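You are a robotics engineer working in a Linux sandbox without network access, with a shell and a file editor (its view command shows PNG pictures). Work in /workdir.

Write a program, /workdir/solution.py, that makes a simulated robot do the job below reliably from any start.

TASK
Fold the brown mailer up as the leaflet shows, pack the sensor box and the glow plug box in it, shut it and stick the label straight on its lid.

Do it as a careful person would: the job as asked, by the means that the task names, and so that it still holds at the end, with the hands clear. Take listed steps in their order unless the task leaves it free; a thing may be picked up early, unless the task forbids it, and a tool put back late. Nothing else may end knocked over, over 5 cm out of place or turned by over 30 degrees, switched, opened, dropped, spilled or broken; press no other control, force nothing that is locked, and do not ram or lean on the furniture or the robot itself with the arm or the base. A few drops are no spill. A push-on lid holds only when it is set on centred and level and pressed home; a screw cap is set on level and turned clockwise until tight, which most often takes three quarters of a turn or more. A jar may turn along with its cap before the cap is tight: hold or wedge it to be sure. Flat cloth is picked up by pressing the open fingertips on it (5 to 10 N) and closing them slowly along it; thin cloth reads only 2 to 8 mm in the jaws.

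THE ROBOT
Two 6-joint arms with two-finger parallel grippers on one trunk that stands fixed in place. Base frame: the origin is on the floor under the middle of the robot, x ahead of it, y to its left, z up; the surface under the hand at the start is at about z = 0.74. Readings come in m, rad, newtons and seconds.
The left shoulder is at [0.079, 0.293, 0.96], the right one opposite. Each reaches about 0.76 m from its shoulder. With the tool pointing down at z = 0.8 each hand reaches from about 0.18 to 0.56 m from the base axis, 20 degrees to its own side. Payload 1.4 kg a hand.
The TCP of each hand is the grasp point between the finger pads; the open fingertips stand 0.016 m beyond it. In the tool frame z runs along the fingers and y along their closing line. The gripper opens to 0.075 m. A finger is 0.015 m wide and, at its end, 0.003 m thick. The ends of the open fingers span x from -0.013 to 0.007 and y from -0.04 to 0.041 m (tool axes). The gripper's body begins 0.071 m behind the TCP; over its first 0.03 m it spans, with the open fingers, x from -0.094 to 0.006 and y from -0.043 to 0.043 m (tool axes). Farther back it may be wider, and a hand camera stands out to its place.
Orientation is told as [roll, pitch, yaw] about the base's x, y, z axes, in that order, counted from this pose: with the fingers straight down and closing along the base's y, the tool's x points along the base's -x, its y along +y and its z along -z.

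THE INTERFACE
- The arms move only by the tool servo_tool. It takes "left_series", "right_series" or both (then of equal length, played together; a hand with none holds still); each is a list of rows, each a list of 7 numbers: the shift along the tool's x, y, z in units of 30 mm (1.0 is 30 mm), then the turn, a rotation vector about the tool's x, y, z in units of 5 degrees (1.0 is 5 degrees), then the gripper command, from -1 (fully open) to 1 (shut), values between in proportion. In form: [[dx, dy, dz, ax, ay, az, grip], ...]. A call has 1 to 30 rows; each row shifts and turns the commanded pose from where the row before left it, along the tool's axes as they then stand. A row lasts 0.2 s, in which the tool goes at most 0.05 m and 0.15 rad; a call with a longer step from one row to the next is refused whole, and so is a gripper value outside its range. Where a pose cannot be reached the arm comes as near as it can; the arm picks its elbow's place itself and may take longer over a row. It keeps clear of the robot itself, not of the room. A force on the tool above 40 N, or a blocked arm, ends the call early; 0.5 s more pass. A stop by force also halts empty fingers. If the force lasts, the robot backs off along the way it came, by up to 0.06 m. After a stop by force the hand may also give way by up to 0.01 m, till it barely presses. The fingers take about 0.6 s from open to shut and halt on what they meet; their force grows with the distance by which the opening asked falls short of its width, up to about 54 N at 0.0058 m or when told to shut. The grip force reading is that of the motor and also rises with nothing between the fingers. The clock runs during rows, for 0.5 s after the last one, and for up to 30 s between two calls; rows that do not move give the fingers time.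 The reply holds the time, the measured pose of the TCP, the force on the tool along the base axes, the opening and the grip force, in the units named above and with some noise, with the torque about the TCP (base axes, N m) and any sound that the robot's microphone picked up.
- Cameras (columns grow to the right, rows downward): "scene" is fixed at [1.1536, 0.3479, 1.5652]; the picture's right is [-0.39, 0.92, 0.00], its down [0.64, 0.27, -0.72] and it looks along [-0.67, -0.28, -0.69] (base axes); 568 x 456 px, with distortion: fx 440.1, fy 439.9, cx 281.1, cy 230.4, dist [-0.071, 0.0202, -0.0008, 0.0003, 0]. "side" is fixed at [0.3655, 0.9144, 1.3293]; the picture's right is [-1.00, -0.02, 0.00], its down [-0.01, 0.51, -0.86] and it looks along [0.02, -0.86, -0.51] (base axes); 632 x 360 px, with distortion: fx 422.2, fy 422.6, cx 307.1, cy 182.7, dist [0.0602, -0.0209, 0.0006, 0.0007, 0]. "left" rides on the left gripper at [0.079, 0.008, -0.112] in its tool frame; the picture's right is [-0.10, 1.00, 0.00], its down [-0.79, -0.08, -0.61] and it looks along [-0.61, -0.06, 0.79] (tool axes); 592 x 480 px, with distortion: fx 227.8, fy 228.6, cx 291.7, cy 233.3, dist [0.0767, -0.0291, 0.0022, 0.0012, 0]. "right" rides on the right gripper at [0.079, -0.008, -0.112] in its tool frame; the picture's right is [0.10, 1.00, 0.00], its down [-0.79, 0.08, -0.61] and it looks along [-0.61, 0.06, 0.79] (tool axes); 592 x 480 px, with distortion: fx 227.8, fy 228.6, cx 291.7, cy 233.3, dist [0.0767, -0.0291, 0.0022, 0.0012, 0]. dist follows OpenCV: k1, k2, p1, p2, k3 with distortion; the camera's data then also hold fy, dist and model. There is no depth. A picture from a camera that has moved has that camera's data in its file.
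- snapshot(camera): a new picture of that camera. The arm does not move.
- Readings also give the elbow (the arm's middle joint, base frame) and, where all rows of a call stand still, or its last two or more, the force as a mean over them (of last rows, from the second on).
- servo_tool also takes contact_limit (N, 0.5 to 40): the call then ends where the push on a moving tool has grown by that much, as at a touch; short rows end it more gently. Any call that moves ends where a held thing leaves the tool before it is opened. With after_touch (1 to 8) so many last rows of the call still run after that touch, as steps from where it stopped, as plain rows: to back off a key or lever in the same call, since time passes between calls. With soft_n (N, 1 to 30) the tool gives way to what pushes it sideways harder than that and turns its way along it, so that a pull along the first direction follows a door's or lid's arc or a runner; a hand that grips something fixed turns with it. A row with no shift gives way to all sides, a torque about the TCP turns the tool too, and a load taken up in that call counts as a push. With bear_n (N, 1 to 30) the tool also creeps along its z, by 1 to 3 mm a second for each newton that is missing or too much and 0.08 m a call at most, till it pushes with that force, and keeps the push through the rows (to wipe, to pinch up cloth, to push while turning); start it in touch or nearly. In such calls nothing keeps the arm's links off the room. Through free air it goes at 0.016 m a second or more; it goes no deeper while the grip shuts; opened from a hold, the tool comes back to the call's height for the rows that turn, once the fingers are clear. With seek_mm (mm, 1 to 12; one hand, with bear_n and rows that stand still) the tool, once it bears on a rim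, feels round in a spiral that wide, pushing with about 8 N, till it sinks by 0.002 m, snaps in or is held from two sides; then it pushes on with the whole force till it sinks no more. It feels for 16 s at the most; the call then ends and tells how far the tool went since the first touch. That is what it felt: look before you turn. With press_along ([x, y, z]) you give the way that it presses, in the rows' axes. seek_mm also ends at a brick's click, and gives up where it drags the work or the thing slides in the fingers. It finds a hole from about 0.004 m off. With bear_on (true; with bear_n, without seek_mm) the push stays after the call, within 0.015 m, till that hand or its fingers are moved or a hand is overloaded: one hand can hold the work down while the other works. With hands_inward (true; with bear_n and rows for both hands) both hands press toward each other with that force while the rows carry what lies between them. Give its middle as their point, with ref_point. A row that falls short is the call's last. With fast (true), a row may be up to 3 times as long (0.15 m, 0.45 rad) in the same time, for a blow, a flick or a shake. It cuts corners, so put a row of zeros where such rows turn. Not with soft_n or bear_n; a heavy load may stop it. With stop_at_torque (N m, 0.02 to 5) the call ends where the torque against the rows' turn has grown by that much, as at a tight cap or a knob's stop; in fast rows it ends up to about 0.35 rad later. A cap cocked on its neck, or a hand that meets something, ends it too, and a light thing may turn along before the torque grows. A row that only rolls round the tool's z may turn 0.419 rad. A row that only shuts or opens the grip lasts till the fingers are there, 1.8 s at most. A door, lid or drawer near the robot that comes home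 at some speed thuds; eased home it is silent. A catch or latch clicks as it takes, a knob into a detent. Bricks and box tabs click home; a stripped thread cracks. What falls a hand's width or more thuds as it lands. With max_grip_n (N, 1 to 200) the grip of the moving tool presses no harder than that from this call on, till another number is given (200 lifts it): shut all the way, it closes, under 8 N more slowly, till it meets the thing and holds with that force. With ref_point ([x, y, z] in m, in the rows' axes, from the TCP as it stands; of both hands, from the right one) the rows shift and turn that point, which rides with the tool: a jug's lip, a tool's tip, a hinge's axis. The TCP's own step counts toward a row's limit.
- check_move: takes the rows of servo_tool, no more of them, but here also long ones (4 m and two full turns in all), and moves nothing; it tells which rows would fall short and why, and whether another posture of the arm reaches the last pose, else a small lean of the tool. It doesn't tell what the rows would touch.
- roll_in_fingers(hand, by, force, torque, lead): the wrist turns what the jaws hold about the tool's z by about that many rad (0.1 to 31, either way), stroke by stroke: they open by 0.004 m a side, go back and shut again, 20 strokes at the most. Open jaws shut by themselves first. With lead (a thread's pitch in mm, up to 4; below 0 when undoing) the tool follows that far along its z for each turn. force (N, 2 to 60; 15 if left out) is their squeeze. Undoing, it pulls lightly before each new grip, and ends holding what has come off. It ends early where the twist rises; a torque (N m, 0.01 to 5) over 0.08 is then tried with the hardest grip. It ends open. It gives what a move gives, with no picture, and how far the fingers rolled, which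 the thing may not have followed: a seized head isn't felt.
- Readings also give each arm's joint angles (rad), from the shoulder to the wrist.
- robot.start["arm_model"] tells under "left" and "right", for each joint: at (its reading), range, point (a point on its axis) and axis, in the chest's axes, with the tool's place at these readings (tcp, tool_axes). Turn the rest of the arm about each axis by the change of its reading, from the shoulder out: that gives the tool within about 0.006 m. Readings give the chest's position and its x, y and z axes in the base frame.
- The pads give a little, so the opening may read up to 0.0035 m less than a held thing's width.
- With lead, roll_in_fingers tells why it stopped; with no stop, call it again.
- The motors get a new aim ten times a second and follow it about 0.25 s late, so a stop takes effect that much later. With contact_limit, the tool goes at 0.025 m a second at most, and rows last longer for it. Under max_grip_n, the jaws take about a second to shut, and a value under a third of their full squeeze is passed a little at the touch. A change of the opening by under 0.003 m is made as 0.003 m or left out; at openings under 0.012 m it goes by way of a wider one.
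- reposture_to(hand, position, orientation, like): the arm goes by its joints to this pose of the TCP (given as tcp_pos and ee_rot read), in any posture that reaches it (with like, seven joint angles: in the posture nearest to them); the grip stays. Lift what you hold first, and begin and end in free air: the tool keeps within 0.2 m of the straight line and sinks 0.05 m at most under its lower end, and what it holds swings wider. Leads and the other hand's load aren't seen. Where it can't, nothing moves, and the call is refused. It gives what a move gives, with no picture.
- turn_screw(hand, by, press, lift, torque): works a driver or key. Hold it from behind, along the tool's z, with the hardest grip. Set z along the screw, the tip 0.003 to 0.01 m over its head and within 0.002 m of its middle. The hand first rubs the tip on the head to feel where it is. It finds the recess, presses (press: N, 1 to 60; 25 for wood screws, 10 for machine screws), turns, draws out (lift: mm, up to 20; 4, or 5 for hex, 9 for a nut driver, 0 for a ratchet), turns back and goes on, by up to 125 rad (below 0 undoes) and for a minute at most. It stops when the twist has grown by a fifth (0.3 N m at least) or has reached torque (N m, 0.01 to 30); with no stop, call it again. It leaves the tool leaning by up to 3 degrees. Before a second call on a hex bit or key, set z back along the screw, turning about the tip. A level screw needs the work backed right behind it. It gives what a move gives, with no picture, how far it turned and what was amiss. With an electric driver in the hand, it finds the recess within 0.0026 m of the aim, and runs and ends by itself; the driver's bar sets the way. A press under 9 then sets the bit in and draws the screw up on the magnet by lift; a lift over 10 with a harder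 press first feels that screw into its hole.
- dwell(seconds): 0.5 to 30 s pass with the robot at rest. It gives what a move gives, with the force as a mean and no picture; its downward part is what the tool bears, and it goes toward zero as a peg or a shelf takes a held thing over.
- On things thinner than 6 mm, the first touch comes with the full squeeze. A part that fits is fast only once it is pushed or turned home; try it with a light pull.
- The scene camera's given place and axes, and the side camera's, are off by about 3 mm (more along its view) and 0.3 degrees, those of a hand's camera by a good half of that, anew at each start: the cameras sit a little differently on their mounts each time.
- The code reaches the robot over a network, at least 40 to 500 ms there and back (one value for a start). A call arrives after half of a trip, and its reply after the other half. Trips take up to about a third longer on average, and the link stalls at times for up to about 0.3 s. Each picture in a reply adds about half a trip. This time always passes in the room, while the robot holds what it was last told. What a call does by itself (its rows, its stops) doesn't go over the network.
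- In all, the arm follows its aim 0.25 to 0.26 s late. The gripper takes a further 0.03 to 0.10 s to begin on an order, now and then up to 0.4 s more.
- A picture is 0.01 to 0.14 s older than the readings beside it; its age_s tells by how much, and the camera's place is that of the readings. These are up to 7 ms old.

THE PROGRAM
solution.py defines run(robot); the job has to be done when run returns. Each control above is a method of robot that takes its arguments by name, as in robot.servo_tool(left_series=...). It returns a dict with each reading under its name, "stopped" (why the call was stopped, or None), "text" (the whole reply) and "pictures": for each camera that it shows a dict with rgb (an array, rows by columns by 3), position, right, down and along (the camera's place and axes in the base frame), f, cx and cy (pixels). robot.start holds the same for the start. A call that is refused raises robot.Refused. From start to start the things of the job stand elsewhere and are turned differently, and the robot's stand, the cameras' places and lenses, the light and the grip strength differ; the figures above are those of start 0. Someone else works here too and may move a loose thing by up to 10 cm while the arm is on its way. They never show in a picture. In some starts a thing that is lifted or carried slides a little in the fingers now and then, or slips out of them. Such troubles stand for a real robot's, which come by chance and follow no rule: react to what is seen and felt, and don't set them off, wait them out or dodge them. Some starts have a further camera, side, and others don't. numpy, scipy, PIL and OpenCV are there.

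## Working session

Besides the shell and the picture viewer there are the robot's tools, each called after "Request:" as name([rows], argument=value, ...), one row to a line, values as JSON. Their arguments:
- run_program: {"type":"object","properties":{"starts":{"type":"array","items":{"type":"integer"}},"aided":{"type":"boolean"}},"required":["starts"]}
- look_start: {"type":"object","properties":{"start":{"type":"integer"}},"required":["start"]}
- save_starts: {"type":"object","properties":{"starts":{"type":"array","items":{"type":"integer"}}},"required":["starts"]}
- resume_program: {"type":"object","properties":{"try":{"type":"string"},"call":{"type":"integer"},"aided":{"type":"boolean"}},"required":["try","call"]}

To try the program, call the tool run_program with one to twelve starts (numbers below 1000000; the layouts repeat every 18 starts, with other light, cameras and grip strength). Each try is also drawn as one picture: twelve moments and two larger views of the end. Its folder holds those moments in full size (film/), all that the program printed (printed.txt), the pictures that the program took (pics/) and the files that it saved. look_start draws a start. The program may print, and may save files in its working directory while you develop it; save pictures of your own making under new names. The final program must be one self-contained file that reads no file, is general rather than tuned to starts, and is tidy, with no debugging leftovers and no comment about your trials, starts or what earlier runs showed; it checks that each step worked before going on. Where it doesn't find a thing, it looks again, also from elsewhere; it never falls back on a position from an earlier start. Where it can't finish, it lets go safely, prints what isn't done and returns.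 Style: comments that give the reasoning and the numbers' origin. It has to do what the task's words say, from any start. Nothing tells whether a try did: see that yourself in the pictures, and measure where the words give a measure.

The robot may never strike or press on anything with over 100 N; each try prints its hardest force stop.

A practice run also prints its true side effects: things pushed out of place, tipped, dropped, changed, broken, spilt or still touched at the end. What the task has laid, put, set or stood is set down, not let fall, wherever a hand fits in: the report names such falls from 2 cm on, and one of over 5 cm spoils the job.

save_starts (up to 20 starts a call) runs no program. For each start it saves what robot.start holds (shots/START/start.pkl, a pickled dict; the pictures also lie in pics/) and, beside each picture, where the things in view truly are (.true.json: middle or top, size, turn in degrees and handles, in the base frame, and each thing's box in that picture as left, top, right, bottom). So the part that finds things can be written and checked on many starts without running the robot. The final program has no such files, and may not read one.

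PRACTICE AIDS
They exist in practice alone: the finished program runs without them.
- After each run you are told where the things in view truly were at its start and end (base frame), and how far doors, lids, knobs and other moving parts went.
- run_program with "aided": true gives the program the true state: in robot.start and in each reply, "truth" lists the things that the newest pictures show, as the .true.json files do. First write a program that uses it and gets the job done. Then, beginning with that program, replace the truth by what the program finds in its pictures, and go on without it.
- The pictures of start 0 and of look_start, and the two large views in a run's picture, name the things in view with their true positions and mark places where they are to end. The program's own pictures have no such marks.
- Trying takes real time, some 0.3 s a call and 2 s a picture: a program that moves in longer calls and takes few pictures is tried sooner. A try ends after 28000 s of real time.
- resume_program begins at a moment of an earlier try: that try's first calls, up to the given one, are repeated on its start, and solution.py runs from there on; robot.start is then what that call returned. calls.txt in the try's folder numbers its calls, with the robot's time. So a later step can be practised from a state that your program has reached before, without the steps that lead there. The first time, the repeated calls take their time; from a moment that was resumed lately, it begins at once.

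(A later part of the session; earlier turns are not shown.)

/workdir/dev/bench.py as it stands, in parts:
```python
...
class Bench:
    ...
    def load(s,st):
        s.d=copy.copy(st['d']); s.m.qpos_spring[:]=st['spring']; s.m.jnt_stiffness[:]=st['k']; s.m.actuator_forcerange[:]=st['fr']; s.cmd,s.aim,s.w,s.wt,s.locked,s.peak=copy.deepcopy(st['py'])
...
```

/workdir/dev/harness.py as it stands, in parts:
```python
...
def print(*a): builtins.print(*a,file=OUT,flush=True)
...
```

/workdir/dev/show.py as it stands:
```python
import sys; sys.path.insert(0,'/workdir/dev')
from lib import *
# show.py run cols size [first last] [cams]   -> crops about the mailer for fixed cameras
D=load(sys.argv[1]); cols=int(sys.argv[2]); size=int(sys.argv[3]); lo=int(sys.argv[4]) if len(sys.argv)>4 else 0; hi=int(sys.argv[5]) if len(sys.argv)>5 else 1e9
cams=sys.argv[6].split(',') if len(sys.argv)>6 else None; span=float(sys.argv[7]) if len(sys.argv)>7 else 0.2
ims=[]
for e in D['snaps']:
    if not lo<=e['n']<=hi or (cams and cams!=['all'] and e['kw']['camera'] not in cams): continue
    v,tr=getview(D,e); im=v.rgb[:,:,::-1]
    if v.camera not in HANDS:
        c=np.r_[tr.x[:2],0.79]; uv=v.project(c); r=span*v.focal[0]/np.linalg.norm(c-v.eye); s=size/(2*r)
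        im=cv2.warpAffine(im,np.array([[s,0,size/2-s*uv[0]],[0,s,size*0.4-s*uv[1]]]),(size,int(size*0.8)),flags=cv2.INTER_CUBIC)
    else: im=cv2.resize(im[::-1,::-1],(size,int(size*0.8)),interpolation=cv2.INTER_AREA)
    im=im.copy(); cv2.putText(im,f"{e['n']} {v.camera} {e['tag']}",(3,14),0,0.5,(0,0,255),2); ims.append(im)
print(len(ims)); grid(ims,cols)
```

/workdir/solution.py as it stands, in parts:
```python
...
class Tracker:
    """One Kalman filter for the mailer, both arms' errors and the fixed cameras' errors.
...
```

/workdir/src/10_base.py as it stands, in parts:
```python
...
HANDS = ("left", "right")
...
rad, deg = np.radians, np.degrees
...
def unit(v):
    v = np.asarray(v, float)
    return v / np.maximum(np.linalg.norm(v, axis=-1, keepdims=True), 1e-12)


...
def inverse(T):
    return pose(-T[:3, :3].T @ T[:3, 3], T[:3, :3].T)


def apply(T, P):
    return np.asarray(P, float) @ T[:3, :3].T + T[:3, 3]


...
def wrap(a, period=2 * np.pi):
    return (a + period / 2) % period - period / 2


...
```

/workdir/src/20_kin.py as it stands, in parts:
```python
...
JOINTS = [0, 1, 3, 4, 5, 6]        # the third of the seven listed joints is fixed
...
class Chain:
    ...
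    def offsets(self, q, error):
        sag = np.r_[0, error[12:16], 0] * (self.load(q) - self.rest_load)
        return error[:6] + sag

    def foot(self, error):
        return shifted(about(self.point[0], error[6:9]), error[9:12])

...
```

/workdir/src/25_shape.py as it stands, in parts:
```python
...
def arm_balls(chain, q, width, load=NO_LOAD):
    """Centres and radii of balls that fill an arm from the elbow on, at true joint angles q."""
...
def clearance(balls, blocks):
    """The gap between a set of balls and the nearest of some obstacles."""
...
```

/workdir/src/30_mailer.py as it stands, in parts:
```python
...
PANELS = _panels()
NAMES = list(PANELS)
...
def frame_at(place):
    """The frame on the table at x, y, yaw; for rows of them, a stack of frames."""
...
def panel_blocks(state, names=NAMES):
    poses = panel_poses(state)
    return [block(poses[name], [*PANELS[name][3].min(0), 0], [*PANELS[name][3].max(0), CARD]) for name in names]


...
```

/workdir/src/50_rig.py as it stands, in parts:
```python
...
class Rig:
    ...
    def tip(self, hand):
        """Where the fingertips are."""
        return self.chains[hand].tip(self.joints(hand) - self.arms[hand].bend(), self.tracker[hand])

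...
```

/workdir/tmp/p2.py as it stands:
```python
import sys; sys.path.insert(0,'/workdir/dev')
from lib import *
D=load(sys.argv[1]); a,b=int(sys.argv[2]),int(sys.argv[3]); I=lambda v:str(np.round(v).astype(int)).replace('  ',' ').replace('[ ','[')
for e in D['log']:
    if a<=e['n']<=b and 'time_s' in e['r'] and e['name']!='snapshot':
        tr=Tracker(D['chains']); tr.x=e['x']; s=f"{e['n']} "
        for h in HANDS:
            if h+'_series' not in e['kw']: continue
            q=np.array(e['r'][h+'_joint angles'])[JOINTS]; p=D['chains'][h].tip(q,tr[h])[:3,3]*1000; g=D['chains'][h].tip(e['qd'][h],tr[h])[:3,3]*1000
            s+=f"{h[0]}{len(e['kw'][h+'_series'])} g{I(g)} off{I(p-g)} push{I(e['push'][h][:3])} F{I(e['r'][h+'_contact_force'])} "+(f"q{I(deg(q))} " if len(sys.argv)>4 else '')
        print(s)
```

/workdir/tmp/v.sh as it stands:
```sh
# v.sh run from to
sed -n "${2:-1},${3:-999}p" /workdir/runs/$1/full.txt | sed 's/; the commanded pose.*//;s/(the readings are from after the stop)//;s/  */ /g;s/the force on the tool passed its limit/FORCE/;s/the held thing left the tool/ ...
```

```bash
cd /workdir && sh tmp/v.sh 052_start13 9 190 | grep -v "^ File\|^ *[~^]\|^$"
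```

```text
[79 t=94] look 0.87 
 == moving the sensor box out of the way
[87 t=106] taken -1 30 w41.2/0.0
[100 t=114] look 0.86 
 == lifting the front flap's edge
 to [387.5 0. ] -30 room 1.30
[112 t=136] look 0.78 (406,-12,-80) 
 to [387.5 0. ] -30 room 1.30
[126 t=158] look 0.77 (421,31,-51) 
 to [412.5 40. ] -25 room 1.30
[137 t=172] look 0.84 (417,46,-29) 
[145 t=186] closed l off[1. -0.9 2.6] F[ 0. 0. -22.] w67.3/4.0
 [146] !! stopped in row 11 (left hand): FORCE at 40 N 
[147 t=189] stroked w62.6/4.0 | front=7
[153 t=193] look 0.77 (419,48,-29) 
 == lifting the front flap's edge
[161 t=203] closed l off[1.1 -0.5 2.4] F[ 0. 0. -22.] w68.5/4.0
[163 t=206] stroked w62.6/4.0 | front=49
[169 t=210] look 0.66 front=20 
 == lifting the tuck flap's edge
[176 t=220] closed l off[-1.8 0.2 1.2] F[-0. 0. -22.] w62.6/4.0
[178 t=224] stroked w60.5/4.0 | tuck=44
[184 t=227] look 0.73 tuck=18 
 == raising the back wall
[232 t=303] peak l off[-0.6 -0.6 9.8] F[2.1 -4.1 -8.9] r off[-2.5 0.7 4.6] F[ 0. 0. -16.] w0.0/4.7 | (420,48,-28) back=144 lid=-13 tuck=19 LBE=-22 RW=-6
[238 t=308] look 0.59 (407,43,-27) back=80 lid=-0 LBE=-10 RW=-1 
 == raising the front wall
[268 t=374] peak r off[0.2 5.9 10.9] F[-0.3 4.6 -7.8] w9.9/0.0 | front=147 LFE=-28 RFE=-28 RBE=-10
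[274 t=379] look 0.74 front=88 LFE=-13 RFE=-13 
 == lifting the right inner flap's edge
 to [500. 20.] -70 room 1.30
[295 t=401] look 0.86 (500,17,-71) 
[303 t=416] closed r off[-1.5 -1.8 -1.4] F[ 0. 0. -22.] w29.5/65.1
[305 t=419] stroked w29.5/62.0 | RI=42
[311 t=423] look 0.72 RI=16 
 == lifting the left inner flap's edge
[319 t=435] closed l off[-0.5 -3.2 0.4] F[ 0. 0. -22.] w66.3/74.7
[321 t=439] stroked w61.4/74.7 | (499,20,-71) LI=44
[327 t=442] look 0.79 LI=18 
 == folding the left front ear
[355 t=474] ear l off[1.7 0.7 0.7] F[-3.7 -2.1 2.8] w0.0/2.5 | (496,18,-72) front=90 LFE=146
[361 t=485] look 0.64 LFE=87 
 == folding the left back ear
[384 t=508] ear l off[1.2 1.5 0.7] F[-3.3 -2.2 3.4] w0.0/2.5 | back=76 LFE=95 LBE=144
[390 t=520] look 0.72 LFE=87 LBE=85 
 == rolling the left wall
[403 t=535] righted l off[-0.8 -0.6 2.8] F[-1.1 0.3 2.1] w1.9/2.5 | front=92 back=93 lid=-6 LBE=90 TILT 2 z 0.744
[426 t=561] rolling l off[0.4 0.9 2.3] F[-1.6 -1.2 2. ] w42.2/2.5 | front=90 back=84 lid=-1 LFE=90 LO=90 LT=11 LI=36
[429 t=564] rolling l off[2.5 2.9 3.7] F[-0.3 -0.3 0. ] w39.4/2.5 | LT=49 LI=39
[432 t=566] rolling l off[2.9 3.2 1.6] F[-0.9 -0.6 -0.9] w36.3/2.5 | LT=82 LI=40
[434 t=568] rolling l off[2.8 2.4 4.6] F[-1.4 -1.3 -0.3] w30.7/2.5 | LBE=89 LO=89 LT=94 LI=44
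[436 t=569] rolled l off[1. -0.6 -0.8] F[-1.3 -1. -1.5] w25.1/2.5 | LT=95 LI=63
[438 t=571] wiped l off[0.7 -1.3 9. ] F[-1.5 -1. -1.2] w20.1/2.5 | back=85 LO=90 LT=92 LI=70
[440 t=573] wiped l off[3. -1.9 18.2] F[-0.8 0.8 -5.1] w17.4/2.5 | LBE=90 LT=84 LI=82
[442 t=574] pinched 8.9 l off[2.3 -1.5 17.9] F[-0.8 0.8 -5.1] w18.0/2.5 | 
[444 t=576] pushed l off[4.4 -3.9 6.1] F[ 0. 0. -12.] w21.4/2.5 | LT=80 LI=87
[446 t=577] pinched 9.0 l off[3.8 -4.4 4.8] F[ 0. 0. -12.] w21.1/2.5 | 
[448 t=579] pushed l off[1.7 -7.3 -8.6] F[ 0. 0. -24.] w20.1/2.5 | LO=89 LT=76 LI=94
[455 t=583] look 0.59 back=83 LFE=88 LBE=87 LO=78 LT=54 LI=56 
 == rolling the left wall
[469 t=599] rolling l off[-0.9 0.8 -0.3] F[0.2 -1.4 0.4] w43.7/2.5 | LFE=89 LBE=89 LO=87 LT=52 LI=54
[471 t=601] rolling l off[1.7 -0.9 -0. ] F[0.3 -1.6 0.5] w37.8/2.5 | back=83 LBE=88 LO=82
[474 t=603] rolling l off[1.9 0.4 2. ] F[0.3 -0.8 -0.5] w34.7/2.5 | LO=85 LT=63 LI=64
[476 t=604] rolling l off[1.7 0.8 2.5] F[0.3 -0.5 -1.1] w29.5/2.5 | LBE=89 LO=88 LT=72 LI=71
[478 t=606] rolled l off[2.2 1.4 0.8] F[0.3 -0.3 -1.8] w23.9/2.5 | LO=89 LT=80 LI=78
[480 t=607] wiped l off[0.7 0.4 10.3] F[0.1 -0.5 -1.7] w17.0/2.5 | LFE=90 LBE=91 LO=90 LI=87
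[482 t=608] wiped l off[2.8 0.3 18.8] F[0.9 1.2 -5.8] w15.5/2.5 | LFE=93 LT=77 LI=92
[484 t=609] pinched 8.0 l off[3.3 1.5 15.3] F[0.9 1.2 -5.8] w17.0/2.5 | LFE=90 LBE=90
[486 t=611] pushed l off[3.9 -2.9 10.8] F[ 0. 0. -12.] w18.0/2.5 | LT=76 LI=94
[488 t=612] pinched 10.1 l off[3.9 -2.8 10. ] F[ 0. 0. -12.] w18.0/2.5 | 
 [489] !! stopped in row 4 (left hand): FORCE at 45 N 
[491 t=616] pushed w13.0/2.5 | (498,18,-72) front=89 LT=69 LI=108
[498 t=620] look 0.61 LFE=89 LBE=88 LO=81 LT=54 LI=65 
 == rolling the left wall
[511 t=635] rolling l off[0.2 1.4 2.5] F[0.7 -0.9 0.5] w44.3/2.5 | LFE=89 LBE=89 LO=88 LT=52 LI=61
[513 t=636] rolling l off[1.8 0.6 1.8] F[1.4 -0.5 -0.6] w38.4/2.5 | LBE=88 LO=84
[516 t=639] rolling l off[2.5 -0. 1.5] F[1.5 0.1 -1.8] w35.3/2.5 | LO=86 LT=59 LI=67
[518 t=640] rolling l off[3.2 0.9 2.7] F[1.3 0.3 -2. ] w30.1/2.5 | LBE=89 LO=89 LT=67 LI=76
[520 t=642] rolled l off[0.9 1.7 1.4] F[1.1 0.5 -2.6] w23.9/2.5 | LT=74 LI=84
[522 t=643] wiped l off[-0.7 0.3 -0.4] F[1.1 0.4 -2.8] w16.7/2.5 | LBE=90 LO=90 LI=96
 [523] !! stopped in row 1 (left hand): LEFT
[525 t=647] wiped w12.4/2.5 | LT=69 LI=107 TILT 1 z 0.742
[527 t=648] pinched 3.4 w12.4/2.5 | front=90 TILT 1 z 0.742
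 [528] !! heard: click, click
[529 t=650] pushed l off[-1.8 -7. -7. ] F[ 0. 0. -12.] w9.3/2.5 | front=89 back=86 LT=80 LI=100
[536 t=654] look 0.63 back=88 LO=90 LI=99 
 == folding the right front ear
[568 t=688] ear r off[0. 1.8 0.7] F[-1.3 -0.3 -0.5] w8.7/0.0 | (499,16,-72) LI=100 RFE=148
[574 t=699] look 0.58 RFE=88 
 == folding the right back ear
 to [450. 60.] -105 room 1.30
[599 t=727] look 0.84 (445,60,-105) front=90 tuck=15 LI=99 
[629 t=760] ear r off[-0.1 -1.9 0. ] F[1. -0.9 1.7] w8.7/0.0 | (445,60,-106) back=89 LI=100 RFE=101 RBE=140
[635 t=772] look 0.57 RFE=88 RBE=83 
 == rolling the right wall
[657 t=795] rolling r off[-0.3 -2.3 -0.1] F[-0.7 -0. -0.3] w8.7/42.2 | (446,60,-105) RFE=90 RBE=90 RO=90 RT=12 RI=33
[660 t=797] rolling r off[-4.8 2.6 4.6] F[-2.3 1.6 -2.3] w8.7/39.4 | RT=44 RI=37
[663 t=799] rolling r off[-6.9 5.6 6.5] F[-0.3 0.5 -1.5] w8.7/36.3 | RT=71
[665 t=801] rolling r off[-4.5 2.1 3.7] F[0.3 -0.1 -1.7] w8.7/29.8 | RO=89 RT=98
[667 t=802] rolled r off[-3.5 2.8 5.7] F[0.6 -0.1 -2.2] w8.7/24.5 | RI=54
[674 t=805] look 0.63 RFE=88 RBE=86 RO=60 RT=62 RI=29 
 == rolling the right wall
[688 t=821] rolling r off[-1.6 1.9 2.3] F[-1. -0.4 -0.1] w8.7/43.7 | RFE=90 RBE=90 RO=90 RT=57 RI=26
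[690 t=823] rolling r off[-4.1 1.3 4.7] F[-0.8 -0.7 -0. ] w8.7/37.8 | RO=86 RT=62 RI=28
[693 t=825] rolling r off[-3.6 -0.1 3.9] F[-0.5 -0.2 -1.2] w8.7/34.7 | RO=87 RT=82 RI=34
[695 t=826] rolling r off[-3.5 0.6 0.9] F[-0.7 0.4 -2.3] w8.7/29.5 | RO=90 RT=98 RI=41
[697 t=828] rolled r off[-1.8 1.8 4.6] F[-0.2 0.2 -2. ] w8.7/23.2 | RI=55
[699 t=830] wiped r off[-1.4 -0.7 12.8] F[-0.4 0.5 -3.4] w8.7/19.2 | RT=96 RI=65
[701 t=832] wiped r off[-3.2 -0.1 21.5] F[-1.1 1.7 -5.6] w8.7/17.7 | RT=90 RI=72
[703 t=833] pinched 8.2 r off[-3.7 0.4 19.6] F[-1.1 1.7 -5.6] w8.7/18.9 | RT=92 RI=70
[705 t=835] pushed r off[-5.8 -3.9 8.8] F[ 0. -0. -12.] w8.7/22.6 | RO=89 RT=90 RI=75
[707 t=836] pinched 8.1 r off[-6.4 -3.6 8.2] F[ 0. -0. -12.] w8.7/22.6 | 
[709 t=838] pushed r off[-4.2 -5.6 0.1] F[ 0. 0. -24.] w8.7/23.6 | RT=89 RI=76
[716 t=842] look 0.60 RFE=88 RBE=87 RO=65 RT=62 RI=45 
 == rolling the right wall
[730 t=859] rolling r off[-0.8 0.8 1.4] F[-0.7 -0.6 0.5] w8.7/43.7 | RFE=89 RBE=89 RO=88 RT=57 RI=44
[732 t=860] rolling r off[-2.5 0.2 1.5] F[-0.8 -0.5 0.2] w8.7/37.8 | RO=83
[735 t=862] rolling r off[-3.1 0.5 2.8] F[-0.4 -0.1 -0.5] w8.7/34.7 | RO=86 RT=72 RI=51
[737 t=864] rolling r off[-3.3 0.5 1.4] F[-0.4 0.1 -1. ] w8.7/32.2 | RO=87 RT=82 RI=57
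[739 t=865] rolled r off[-3. 0.7 4.3] F[-0. 0. -1.] w8.7/25.4 | RO=89 RT=90 RI=64
 [740] !! stopped in row 1 (right hand): LEFT
[742 t=869] wiped w8.7/16.1 | (449,62,-105) LO=90 RO=90 RT=85 RI=81 TILT 1 z 0.743
[745 t=871] wiped r off[-5.6 1.9 20.6] F[-0.5 1.4 -3.3] w8.7/16.1 | RT=83 RI=83
[747 t=872] pinched 9.3 r off[-5.6 2.5 20.7] F[-0.5 1.4 -3.3] w8.7/16.4 | 
[749 t=874] pushed r off[-8. -2.4 10.2] F[ 0. 0. -12.] w8.7/19.5 | RT=80 RI=88
[751 t=875] pinched 8.1 r off[-8.2 -1.9 5.3] F[ 0. 0. -12.] w8.7/19.5 | 
[753 t=876] pushed r off[-6.6 -3.3 -3.2] F[ 0. 0. -24.] w8.7/20.5 | RT=79 RI=90
[760 t=881] look 0.57 RFE=88 RBE=87 RO=65 RT=59 RI=56 
 == rolling the right wall
[774 t=897] rolling r off[0.8 0.1 -0.9] F[0.3 -1. 1.4] w8.7/44.0 | RFE=89 RBE=89 RO=86 RT=58
[776 t=899] rolling r off[0.6 -1.2 -1.4] F[0.4 -1.1 1.6] w8.7/37.8 | RO=80
[779 t=901] rolling r off[-1.3 0.1 1.1] F[-0.1 -0.3 0.7] w8.7/35.0 | RO=84 RT=65 RI=61
[781 t=903] rolling r off[-3.4 0.8 2.5] F[-0.1 -0.2 0.5] w8.7/32.2 | RO=87 RT=72 RI=68
[783 t=905] rolled r off[-2.2 0.4 1.5] F[0.1 -0.1 0.1] w8.7/25.4 | RO=88 RT=80 RI=77
[785 t=906] wiped r off[-1.7 -0.3 8.5] F[0.2 -0. -0.2] w8.7/18.3 | RBE=90 RO=90 RT=82 RI=84
[787 t=908] wiped r off[-2.5 -0.3 16.7] F[-0.6 1.4 -3.5] w8.7/15.2 | RFE=90 RT=75 RI=94
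[789 t=910] pinched 9.2 r off[-2.5 -0.2 15.4] F[-0.6 1.4 -3.5] w8.7/15.5 | 
[791 t=912] pushed r off[-3.8 -5.2 -2.9] F[-0. -0. -12.] w8.7/16.7 | RFE=90 RT=72 RI=102
[793 t=913] pinched 9.5 r off[-3.3 -5.6 -7.6] F[-0. -0. -12.] w8.7/15.8 | RT=71 RI=103
[795 t=914] pushed r off[-2.4 -7.9 -9.9] F[ 0. 0. -24.] w8.7/15.5 | 
[802 t=919] look 0.59 RO=90 
 == packing the glow plug box
[818 t=941] taken -1 0 w29.5/32.2
 [826] !! the left forearm leant on something, up to 6 N: 
 [827] !! the left forearm leant on something, up to 6 N: 
 [828] !! the left forearm leant on something, up to 5 N: 
[835 t=962] look 0.89 (452,63,-102) front=89 back=87 tuck=46 LO=90 LI=99 RT=72 RI=102 glow(1,7,0) tilt 0
 == making room for the second box
 [839] !! the left forearm leant on something, up to 5 N: 
 [840] !! the left forearm leant on something, up to 6 N: 
 [841] !! the left forearm leant on something, up to 11 N: 
 [842] !! the left forearm leant on something, up to 13 N: 
 [843] !! the left forearm leant on something, up to 14 N: 
 [844] !! the left forearm leant on something, up to 13 N: 
[848 t=973] look 0.84 (463,65,-105) back=88 lid=2 tuck=52 RI=101 glow(1,-32,0) tilt 0
 == packing the sensor box
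[859 t=991] taken -1 0 w41.2/32.2
[875 t=1010] look 0.77 (476,63,-100) back=88 lid=-0 RI=60 glow(-19,-29,-1) tilt 0 sens(-5,23,-2) tilt 0
 == folding the right wing
[904 t=1043] wing w2.5/21.7 | lid=1 RFE=88 RBE=87 RW=159 RT=58 RI=60
[910 t=1054] look 0.57 back=90 lid=-0 RW=95 RO=50 
 == folding the left wing
 to [375. -40.] -85 room 1.29
[935 t=1085] look 0.77 (370,-42,-85) front=91 
folding the left wing: the mailer keeps moving
[957 t=1110] look 0.74 (393,-4,-83) LW=-1 RO=52 RT=52 RI=65 
 == folding the left wing
folding the left wing: the mailer keeps moving
[979 t=1131] look 0.74 (410,28,-83) front=90 RO=50 
 == folding the left wing
folding the left wing: the mailer keeps moving
[1001 t=1151] look 0.76 (423,66,-83) RO=51 
 == folding the left wing
folding the left wing: the mailer keeps moving
[1023 t=1173] look 0.77 (436,103,-83) 
 == folding the left wing
folding the left wing: the mailer keeps moving
[1045 t=1194] look 0.76 (449,143,-82) lid=-1 RT=54 RI=63 
 == folding the left wing
 to [375. -40.] -85 room 1.29
[1066 t=1219] look 0.76 (369,-43,-85) front=91 
folding the left wing: the mailer keeps moving
```

```bash
cd /workdir && python3 tmp/p2.py 052_start7 217 241; echo; python3 tmp/p2.py 052_start7 98 145 | grep "push\[[^]]*-7\]"; python3 - <<'E'
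import pickle
for r in ('037','038','039'):
    D=pickle.load(open(f'/workdir/runs/{r}_start1/log.pkl','rb'))
    print(r,[(e['n'],len(e['kw']['right_series']),round((1-e['kw']['right_series'][-1][6])*37.5,1),e['kw'].get('max_grip_n'),round(e['push']['right'][2]),round(e['r']['right_gripper_width']*1000,1),e['r']['right_finger_force']) for e in D['log'] if 'right_series' in e['kw']][:9])
E
```

```text
217 l2 g[584 214 783] off[5 -1 8] push[0 0 0] F[-3 0 2] 
219 r4 g[344 142 783] off[1 -3 -4] push[0 0 0] F[1 0 1] 
220 r2 g[344 142 783] off[3 2 4] push[0 0 0] F[0 -2 0] 
222 l5 g[583 215 743] off[-7 0 -1] push[0 0 -7] F[0 0 10] r5 g[343 143 743] off[-2 -4 -1] push[0 0 -7] F[-1 -1 10] 
223 l6 g[585 224 743] off[-7 -1 1] push[0 3 -7] F[1 -3 7] r6 g[355 123 743] off[-4 5 1] push[2 -2 -7] F[-1 4 6] 
224 l1 g[585 224 743] off[-7 0 1] push[1 3 -7] F[0 -4 7] r1 g[355 123 743] off[-4 3 0] push[2 -3 -7] F[-2 4 6] 
225 l6 g[580 222 796] off[4 -3 5] push[0 0 0] F[4 1 -2] r6 g[352 130 795] off[1 2 2] push[0 0 0] F[0 0 -1] 
230 l1 g[586 219 783] off[5 -3 9] push[0 0 0] F[-3 1 2] 
232 r1 g[348 138 783] off[1 4 2] push[0 0 0] F[-3 -5 0] 
234 l5 g[585 220 743] off[-6 -1 0] push[0 0 -7] F[1 1 9] r5 g[348 138 743] off[-5 -6 -1] push[0 0 -7] F[-1 -1 11] 
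235 l6 g[585 224 743] off[-7 -3 1] push[0 3 -7] F[2 -3 7] r6 g[356 124 743] off[-9 6 0] push[1 -2 -7] F[-2 4 8] 
236 l1 g[585 224 743] off[-6 -3 1] push[0 3 -7] F[1 -2 8] r1 g[356 124 743] off[-6 1 0] push[2 -3 -7] F[-3 2 6] 
237 l6 g[581 220 796] off[2 -3 3] push[0 0 0] F[-1 0 -1] r6 g[350 128 795] off[0 0 -1] push[0 0 0] F[0 0 -2] 

102 l5 g[568 272 743] off[-6 0 1] push[0 0 -7] F[2 0 11] r5 g[315 151 743] off[-3 -7 -1] push[0 0 -7] F[-1 -3 11] 
103 l12 g[479 324 743] off[1 0 -1] push[-3 1 -7] F[7 -1 4] r12 g[315 95 743] off[-2 1 0] push[0 -3 -7] F[0 3 8] 
113 l5 g[545 276 743] off[-6 0 1] push[0 0 -7] F[-1 0 9] r5 g[325 62 743] off[-1 -7 0] push[0 0 -7] F[-2 -2 11] 
114 l10 g[465 329 743] off[3 -1 -1] push[-3 1 -7] F[6 -2 6] r10 g[352 44 743] off[-3 1 -1] push[3 -1 -7] F[-6 -1 8] 
124 l5 g[515 308 743] off[-8 -2 1] push[0 0 -7] F[-5 0 13] r5 g[322 103 743] off[-4 -6 -1] push[0 0 -7] F[-1 -2 10] 
125 l12 g[376 304 743] off[4 -9 -1] push[-3 -1 -7] F[6 0 4] r12 g[344 24 743] off[-2 -1 0] push[1 -3 -7] F[0 5 5] 
126 l1 g[376 304 743] off[-1 -7 0] push[-3 0 -7] F[3 0 6] r1 g[344 24 743] off[-2 -3 -1] push[1 -3 -7] F[-1 4 7] 
136 l5 g[580 300 743] off[-7 -2 1] push[0 0 -7] F[-2 0 10] r5 g[342 48 743] off[-4 -5 0] push[0 0 -7] F[1 1 12] 
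137 l12 g[469 349 743] off[4 -13 -1] push[-3 1 -7] F[6 -3 4] r12 g[344 25 743] off[0 3 0] push[1 -3 -7] F[-4 1 8] 
138 l1 g[469 349 743] off[-1 -10 -1] push[-3 2 -7] F[4 -4 7] r1 g[344 25 743] off[1 2 0] push[1 -3 -7] F[-3 4 10] 
139 l1 g[469 349 743] off[-4 -7 -2] push[-3 3 -7] F[3 -4 7] r1 g[344 25 743] off[2 2 0] push[1 -4 -7] F[0 4 9] 
140 l1 g[469 349 743] off[-5 -5 -1] push[-3 4 -7] F[4 -5 7] r1 g[344 25 743] off[2 1 0] push[1 -4 -7] F[-2 4 10] 
037 [(312, 1, 0.0, 20, 0, 8.6, 40.8), (314, 1, 0.0, 10, 0, 8.6, 41.3), (316, 3, 0.0, None, -8, 8.6, 40.3), (318, 2, 0.0, None, -14, 8.6, 40.3), (320, 1, 0.0, 5, -14, 8.6, 40.8), (322, 5, 35.0, 200, 0, 35.4, 0.0)]
038 [(312, 1, 20.0, None, 0, 19.8, 0.0), (314, 1, 20.0, None, 0, 19.8, 0.5), (315, 1, 8.5, None, 0, 8.8, 24.5), (317, 2, 8.5, None, -6, 8.8, 24.2), (319, 2, 8.5, None, -12, 8.8, 24.4), (321, 1, 35.0, None, -12, 34.6, 0.0)]
039 [(312, 1, 20.0, None, 0, 19.8, 0.0), (313, 1, 20.0, None, 0, 19.8, 0.5), (314, 1, 12.5, None, 0, 13.3, 1.3), (316, 3, 12.5, None, -6, 10.9, 2.8), (318, 2, 12.5, None, 0, 13.8, 0.7), (319, 1, 20.0, None, 0, 20.0, 0.4), (320, 1, 20.0, None, 0, 20.0, 0.1), (321, 1, 11.2, None, 0, 11.7, 3.4), (323, 3, 11.2, None, -6, 11.4, 2.5)]
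```

```bash
cd /workdir && cat > dev/drags.py <<'E'
import sys; sys.path.insert(0,'/workdir/dev')
from lib import *
for run in sys.argv[1:]:
    D=load(run); L=D['log']; pl=None; cur=None; k=0
    for e in L:
        if 'pic' in e:
            m=[t for t in e['truth'] or [] if t['name']=='brown mailer']
            if m:
                new=np.r_[m[0]['centre'][:2],rad(m[0]['yaw'])]
                if cur and len(cur)>1:
                    s=f"{run[1:3]}.{run[9:]} {cur[0]['n']} dyaw {deg(wrap(new[2]-pl[2])):.0f}"; big=0
                    for h in HANDS:
                        tr=Tracker(D['chains']); tr.x=cur[0]['x']; A,B=[D['chains'][h].tip(np.array(c['r'][h+'_joint angles'])[JOINTS],tr[h]) for c in (cur[0],cur[-1])]
                        p=apply(inverse(frame_at(pl)),A[:3,3]); q=apply(frame_at(new),p); d=(B-A)[:2,3]; big=max(big,np.linalg.norm(d))
                        n=[n for n in NAMES if cv2.pointPolygonTest(PANELS[n][3].astype('f4'),(float(p[0]),float(p[1])),False)>0]
                        lean=deg(np.arccos(-A[2,2])); fw=deg(np.arcsin(-A[:2,2]@unit(d)))
                        s+=f" | {n[0] if n else '-':14s} lean {lean:2.0f} fw {fw:3.0f} {np.linalg.norm(d)*1000:3.0f}mm got {(q-A[:3,3])[:2]@d/(d@d):4.2f}"
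                    if big>0.025: print(s)
                cur=None; pl=new
        elif 'push' in e and 'left_series' in e['kw'] and 'right_series' in e['kw'] and all(e['push'][h][2]<-3 for h in HANDS): cur=(cur or [])+[e]
    del D,L
E
python3 dev/drags.py 024_start1 051_start0 051_start7 051_start13 052_start7 052_start13
```

```text
24.1 31 dyaw 16 | tuck           lean 23 fw  23 138mm got 0.85 | right front ear lean 23 fw  23  16mm got 0.79
24.1 179 dyaw -43 | floor          lean 24 fw -19  22mm got 0.40 | right outer    lean 23 fw  23 175mm got 0.75
24.1 188 dyaw -14 | floor          lean 24 fw  -4  19mm got 0.53 | right inner    lean 23 fw  22  93mm got 0.57
24.1 197 dyaw -10 | left inner     lean 23 fw -19  41mm got 0.90 | right outer    lean 23 fw  17  30mm got 0.72
51.0 85 dyaw -49 | tuck           lean 24 fw -22 218mm got 0.91 | floor          lean 24 fw -14 196mm got 0.82
51.0 97 dyaw -10 | tuck           lean 23 fw -20  41mm got 0.82 | front          lean 23 fw  10  53mm got 0.76
51.7 82 dyaw 33 | lid            lean 24 fw  13 106mm got 0.69 | floor          lean 24 fw  -7  79mm got 0.77
51.7 94 dyaw 20 | left inner     lean  1 fw  -1 122mm got 0.54 | floor          lean 23 fw  -9  44mm got 0.70
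51.7 105 dyaw 4 | left wing      lean 24 fw  24  35mm got 0.32 | floor          lean 24 fw -17  14mm got 0.37
51.7 118 dyaw 12 | left wing      lean 24 fw  22 147mm got 0.16 | floor          lean 23 fw -11  38mm got 0.73
51.7 129 dyaw 24 | lid            lean 23 fw  23 108mm got 0.66 | front          lean 23 fw   8  61mm got 0.79
51.7 232 dyaw 9 | left back ear  lean  1 fw  -0  69mm got 0.77 | right outer    lean 23 fw   6  35mm got 0.68
51.13 83 dyaw 33 | front          lean  1 fw  -1  74mm got 0.84 | right inner    lean  0 fw   0 132mm got 0.81
51.13 97 dyaw 26 | left wing      lean 23 fw  22 194mm got 0.38 | front          lean  1 fw   0  69mm got 0.92
51.13 111 dyaw 23 | lid            lean 24 fw  23 118mm got 0.86 | right front ear lean 23 fw -21  38mm got 0.88
52.7 80 dyaw 27 | left inner     lean 24 fw  23 152mm got 0.39 | floor          lean 24 fw  -5  79mm got 0.83
52.7 91 dyaw 17 | left inner     lean  1 fw  -0 132mm got 0.39 | floor          lean 24 fw -12  35mm got 0.76
52.7 102 dyaw 10 | left wing      lean 24 fw  23  97mm got 0.27 | front          lean 24 fw  23  47mm got 0.75
52.7 113 dyaw 11 | left wing      lean 24 fw  22  87mm got 0.42 | front          lean 23 fw   4  27mm got 0.85
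52.7 124 dyaw 15 | left wing      lean 24 fw  22 132mm got 0.31 | front          lean 24 fw   6  79mm got 0.77
52.7 136 dyaw 6 | tuck           lean 24 fw  23 119mm got 0.20 | front          lean 24 fw  19  19mm got 0.72
52.7 150 dyaw 10 | tuck           lean 24 fw  22  87mm got 0.63 | front          lean 24 fw -23  18mm got 0.75
52.7 210 dyaw 8 | lid            lean 24 fw -20  52mm got 0.83 | left outer     lean 24 fw   8  74mm got 0.79
52.13 105 dyaw 35 | left inner     lean 24 fw  19 149mm got 0.85 | right front ear lean  1 fw   1  89mm got 0.87
52.13 117 dyaw 29 | left wing      lean 24 fw  23 189mm got 0.54 | right outer    lean 24 fw -16 109mm got 0.92
52.13 131 dyaw 22 | lid            lean 24 fw  24  84mm got 0.93 | right front ear lean 23 fw -23  64mm got 0.89
```

```bash
cd /workdir && python3 tmp/p2.py 052_start13 936 956 q | cut -c1-150; python3 dev/show.py 052_start13 3 420 930 957 scene,left 0.35
```

```text
936 r7 g[325 -117 828] off[0 -1 -3] push[0 0 0] F[-4 -2 0] q[25 12 126 31 59 -68] 
938 r1 g[323 -105 810] off[4 0 5] push[0 0 0] F[0 -3 7] q[27 14 126 26 59 -65] 
939 r1 g[323 -105 810] off[4 0 5] push[0 1 -3] F[0 -3 10] q[27 14 126 26 59 -65] 
940 r1 g[323 -105 810] off[4 0 4] push[0 2 -4] F[-2 -5 12] q[27 14 127 25 59 -65] 
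941 r1 g[321 -90 786] off[20 10 26] push[0 0 0] F[-4 -5 18] q[29 15 127 18 59 -62] 
942 r1 g[321 -90 786] off[20 12 25] push[0 1 -4] F[-2 -6 22] q[29 16 127 17 58 -62] 
943 r1 g[321 -90 786] off[20 12 26] push[0 1 -4] F[-3 -5 21] q[29 16 127 17 58 -62] 
944 r1 g[321 -90 786] off[29 16 26] push[0 1 -4] F[-1 -5 19] q[29 16 127 15 59 -63] 
945 r8 g[319 -90 786] off[23 12 17] push[0  0 -25] F[0 0 31] q[30 15 130 12 61 -62] 
946 l16 g[449 133 875] off[-2 1 -3] push[0 0 0] F[1 0 0] q[3 22 126 -10 30 -43] 
948 l4 g[447 135 872] off[-3 1 -4] push[0 0 0] F[0 0 1] q[3 23 127 -10 30 -43] 
949 l1 g[447 135 872] off[-4 2 -5] push[0 0 0] F[0 1 1] q[3 23 127 -10 30 -43] 
950 l4 g[430 188 892] off[0 0 0] push[0 0 0] F[0 -1 -2] q[-5 17 123 13 25 -59] 
951 r4 g[345 -73 808] off[6 2 8] push[0 0 0] F[1 -1 0] q[30 14 129 11 61 -63] 
952 r1 g[345 -73 808] off[6 3 8] push[0 0 0] F[0 0 0] q[30 14 129 11 61 -63] 
953 r4 g[342 -108 856] off[-1 -1 -1] push[0 0 0] F[0 1 -2] q[25  5 128 27 59 -69] 
5
```

View /workdir/tmp/a.png

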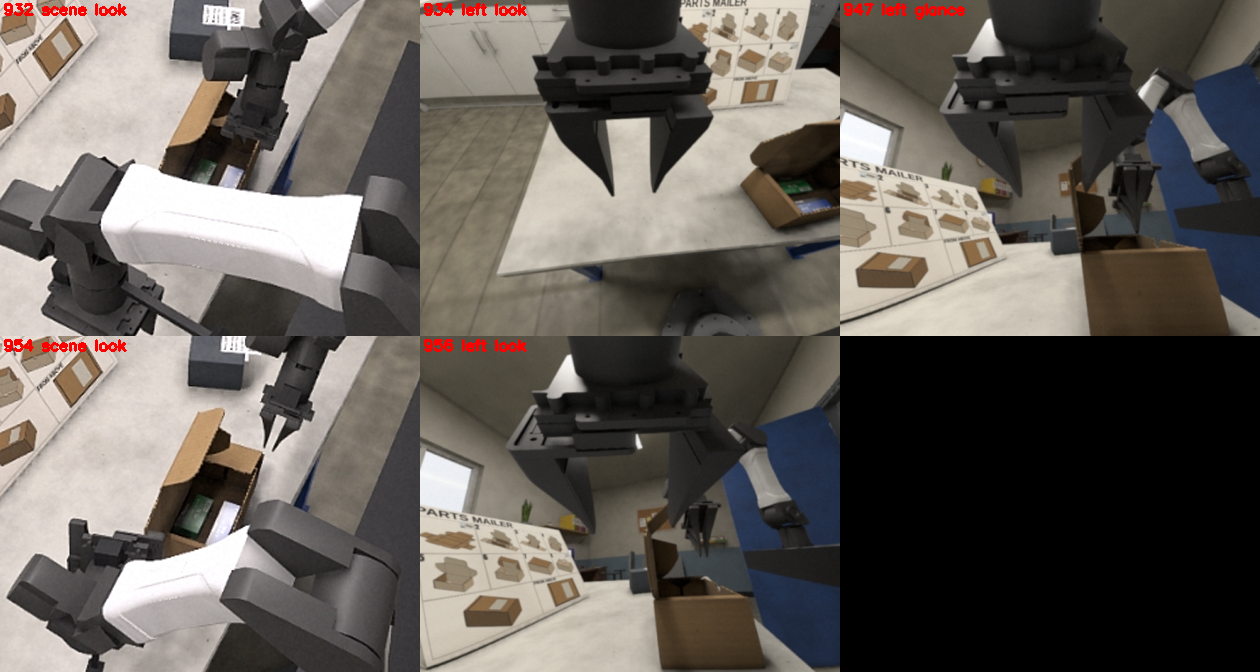

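```bash
cd /workdir && cat > tmp/p4.py <<'E'
import sys; sys.path.insert(0,'/workdir/dev')
from lib import *
D=load('052_start13'); out=[]
for e in D['log']:
    if 'time_s' in e['r'] and e['name']=='servo_tool' and e['n']>238:
        tr=Tracker(D['chains']); tr.x=e['x']
        for h in HANDS:
            if h+'_series' not in e['kw']: continue
            ch=D['chains'][h]; q=np.array(e['r'][h+'_joint angles'])[JOINTS]; c,r=arm_balls(ch,q+ch.offsets(q,tr[h]),0); c=apply(ch.foot(tr[h]),c)
            g=clearance((c[-13:],r[-13:]),panel_blocks(tr['mailer']))
            if g<0.03: out.append(f"{e['n']}{h[0]}:{g*1000:.0f}"+('*' if any('leant' in k for k in e['r']) else ''))
print(*out)
E
python3 tmp/p4.py; cat dev/flow.py | cut -c1-220; cat tmp/all.sh
```

```text
243l:17 244l:17 245l:16 246l:17 285l:29 537r:16 538r:16 590l:20 591l:19 592l:19 593l:19 594l:19 605l:30 606l:29 607l:30 608l:30 609l:28 710r:30 711r:29 754r:30 820l:21 821l:19 823l:5 824l:8 825l:12 826l:-20* 827l:-14* 828l:-13* 829l:-14 830l:-14 831l:25 838l:-29 839l:-26* 840l:-26* 841l:-34* 842l:-35* 843l:-33* 860l:25 863l:21 864l:22 865l:23 866l:-31 867l:-30 868l:-27 869l:-29 870l:-30 878l:22 879l:22 880l:22 881l:-2 882l:-2 883l:-2 884l:-3 885l:-3 911l:-9 912l:-10 918r:27 919r:27 920r:29 921r:8 922r:9 923r:9 924r:9 926r:-1 927r:-2 928r:-2 929r:-1 930r:-1 938r:23 939r:23 940r:23 941r:18 942r:17 943r:17 944r:16 945r:14 960r:25 961r:25 962r:24 963r:20 964r:20 965r:19 966r:20 967r:15 982r:26 983r:26 984r:26 985r:22 986r:21 987r:21 988r:21 989r:16 1004r:27 1005r:27 1006r:26 1007r:24 1008r:23 1009r:23 1010r:23 1011r:18 1026r:29 1027r:28 1028r:27 1029r:25 1030r:23 1031r:23 1032r:23 1033r:18 1049r:19 1050r:21 1051r:22 1052r:3 1053r:7 1054r:4 1055r:4 1057r:-0 1058r:-0 1059r:0 1060r:-0 1061r:1 1069r:23 1070r:22 1071r:23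 1072r:18 1073r:18 1074r:17 1075r:17 1076r:15 1091r:26 1092r:25 1093r:25 1094r:22 1095r:21 1096r:20 1097r:18 1098r:14 1113r:26 1114r:26 1115r:25 1116r:21 1117r:21 1118r:21 1119r:22 1120r:13
"""Whole flow with an ideal robot and ideal outcomes: tests reach, room and routes only."""
import sys; sys.path.insert(0,'/workdir/dev')
from reach import *
EASEL=pickle.load(open('/workdir/tmp/easel.pkl','rb')) if os.path.exists('/workdir/tmp/easel.pkl') else {}
class Ideal:
    Refused=RuntimeError
    def __init__(s,st): s.start=pickle.load(open(f'/workdir/shots/{st}/start.pkl','rb')); s.n=0; s.t=0; s.hit={}
    def servo_tool(s,**k):
        g=s.g; r={'stopped':None}; s.n+=1; s.t+=k.get('seconds',0)+0.75+0.2*max([len(v) for n,v in k.items() if 'series' in n]+[0])
        for h,a in g.arms.items():
            r[h+'_joint angles']=list(np.insert(a.q+a.bend(),2,0)); r[h+'_gripper_width']=max(a.width,g.boxw if h=='left' else 0); r[h+'_finger_force']=0
            for n in('feeder','easel'):
                c=clearance(g.balls(h),[g.things[n]])
                if c<0.008 and 'label' not in g.now: s.hit[n,h,g.now[:18]]=round(c*1000)
        return r
    dwell=servo_tool
class Dry(Job):
    boxw=0; now=''; verbose=False
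    def look(s): pass
    def withdraw(s): raise KeyError()
    def glance(s,h): pass
    def find_label(s): pass
    def find_box(s,n):
        if n not in s.things: T=s.goal('left'); s.box(n,[*T[:2,3],0]); s.boxw=0
    def box(s,n,p): s.things[n]=block(frame_at(p),BOXES[n]*[-.5,-.5,0],BOXES[n]*[.5,.5,1])
    def take(s,n): s.boxw=BOXES[n][1]; return super().take(n)
    def draw_near(s,n): y=place_of(inverse(s.things[n][0]))[2]; super().draw_near(n); s.box(n,[*s.goal('left')[:2,3],y]); s.out+=' draw'
    def trace(s,l,*a):
        if l.startswith('=='): s.now=l[3:]
        if l.startswith('to '): s.out+=' |'+''.join(w[0] for w in s.now.split() if w!='the')+l[2:].replace('. ',' ').replace('.]','').replace('[','').replace('  ',' ').replace('room ','r').replace('r1.00','')
        if l.startswith('taken') and l[-2:]!=' 0': s.out+=' '+l
    def noisy(s,ok,k,c,a):
        if ok: g=s.mailer_gap(np.linspace(a,a+c,10)).min(); s.out+=' GAP%.0f'%(g*1000)*int(g<0.008); s.tracker.x[:3]+=s.rng.normal(size=3)*[k,k,k*8]
        else: s.out+=' no'
        return ok
    def drag(s,c): a=s.tracker.x[:3].copy(); return s.noisy(super().drag(c),0.005,c,a)
    def carry(s,c): a=s.tracker.x[:3].copy(); return s.noisy(super().carry(c),0.003,c,a)
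    def attempt(s,step,later):
        super().attempt(step,later); w=step.what; E=lambda **k:[s.tracker.expect(n.replace('_',' '),a,1) for n,a in k.items()]; side=w.split()[2]
        if 'lifting' in w: E(**{w[12:-12]:17})
        if 'the back wall' in w: E(back=82,lid=-14)
        if 'the front wall' in w: E(front=87)
        if 'folding' in w: E(**{w[12:]:90})
        if 'rolling' in w: E(back=88,**{f'{side} {n}':90 for n in('outer','top','inner')})
        if 'packing' in w: s.packed[w[12:]]=[0,0,0]; s.boxw=0
        if 'making' in w: s.packed['glow plug box'][1]=-0.03
        if 'bending' in w: E(tuck=50)
        if 'shutting' in w: E(lid=91,tuck=88)
        if 'sticking' in w: s.labelled=True; s.out+=' '+str(s.label_way())
for st in map(int,sys.argv[1:]):
    r=Ideal(st); g=r.g=Dry(r); T=truth_of(st); P=lambda t:[*t['centre'][:2],rad(t['yaw'])]; g.tracker.x[:3]=P(T['brown mailer']); g.out=''; g.rng=np.random.default_rng(st); t0=time.time()
    for n in BOXES: g.box(n,P(T[n]))
    g.things['feeder']=feeder_of(st); g.things['easel']=EASEL.get(st) or block(frame_at([{8:0.62,9:0.66,11:0.68}.get(st,max(0.7,g.tracker.x[0]+0.3)),0,0])@pose(R=turn(Y*rad(36))),[0,-.21,0],[.01,.21,.33])
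    try: g.work(g.stages())
    except Exception as e: e=e.__context__ or e; g.out+=' FAIL '+g.now+': '+repr(e)+' '+' '.join(f'{f.name}:{f.lineno}' for f in traceback.extract_tb(e.__traceback__)[2:])
    print(st,'%d calls %.0fs cpu %.0f'%(r.n,r.t,time.time()-t0),r.hit or '',' '.join(g.out.replace('.5 ',' ').replace(']','').split()))
cd /workdir; (python3 dev/flow.py 0 1 2 3 4 5 6 7 8 > tmp/o1.txt 2>&1 & python3 dev/flow.py 9 10 11 12 13 14 15 16 17 > tmp/o2.txt 2>&1; wait); cat tmp/o1.txt tmp/o2.txt | cut -c1-500
```

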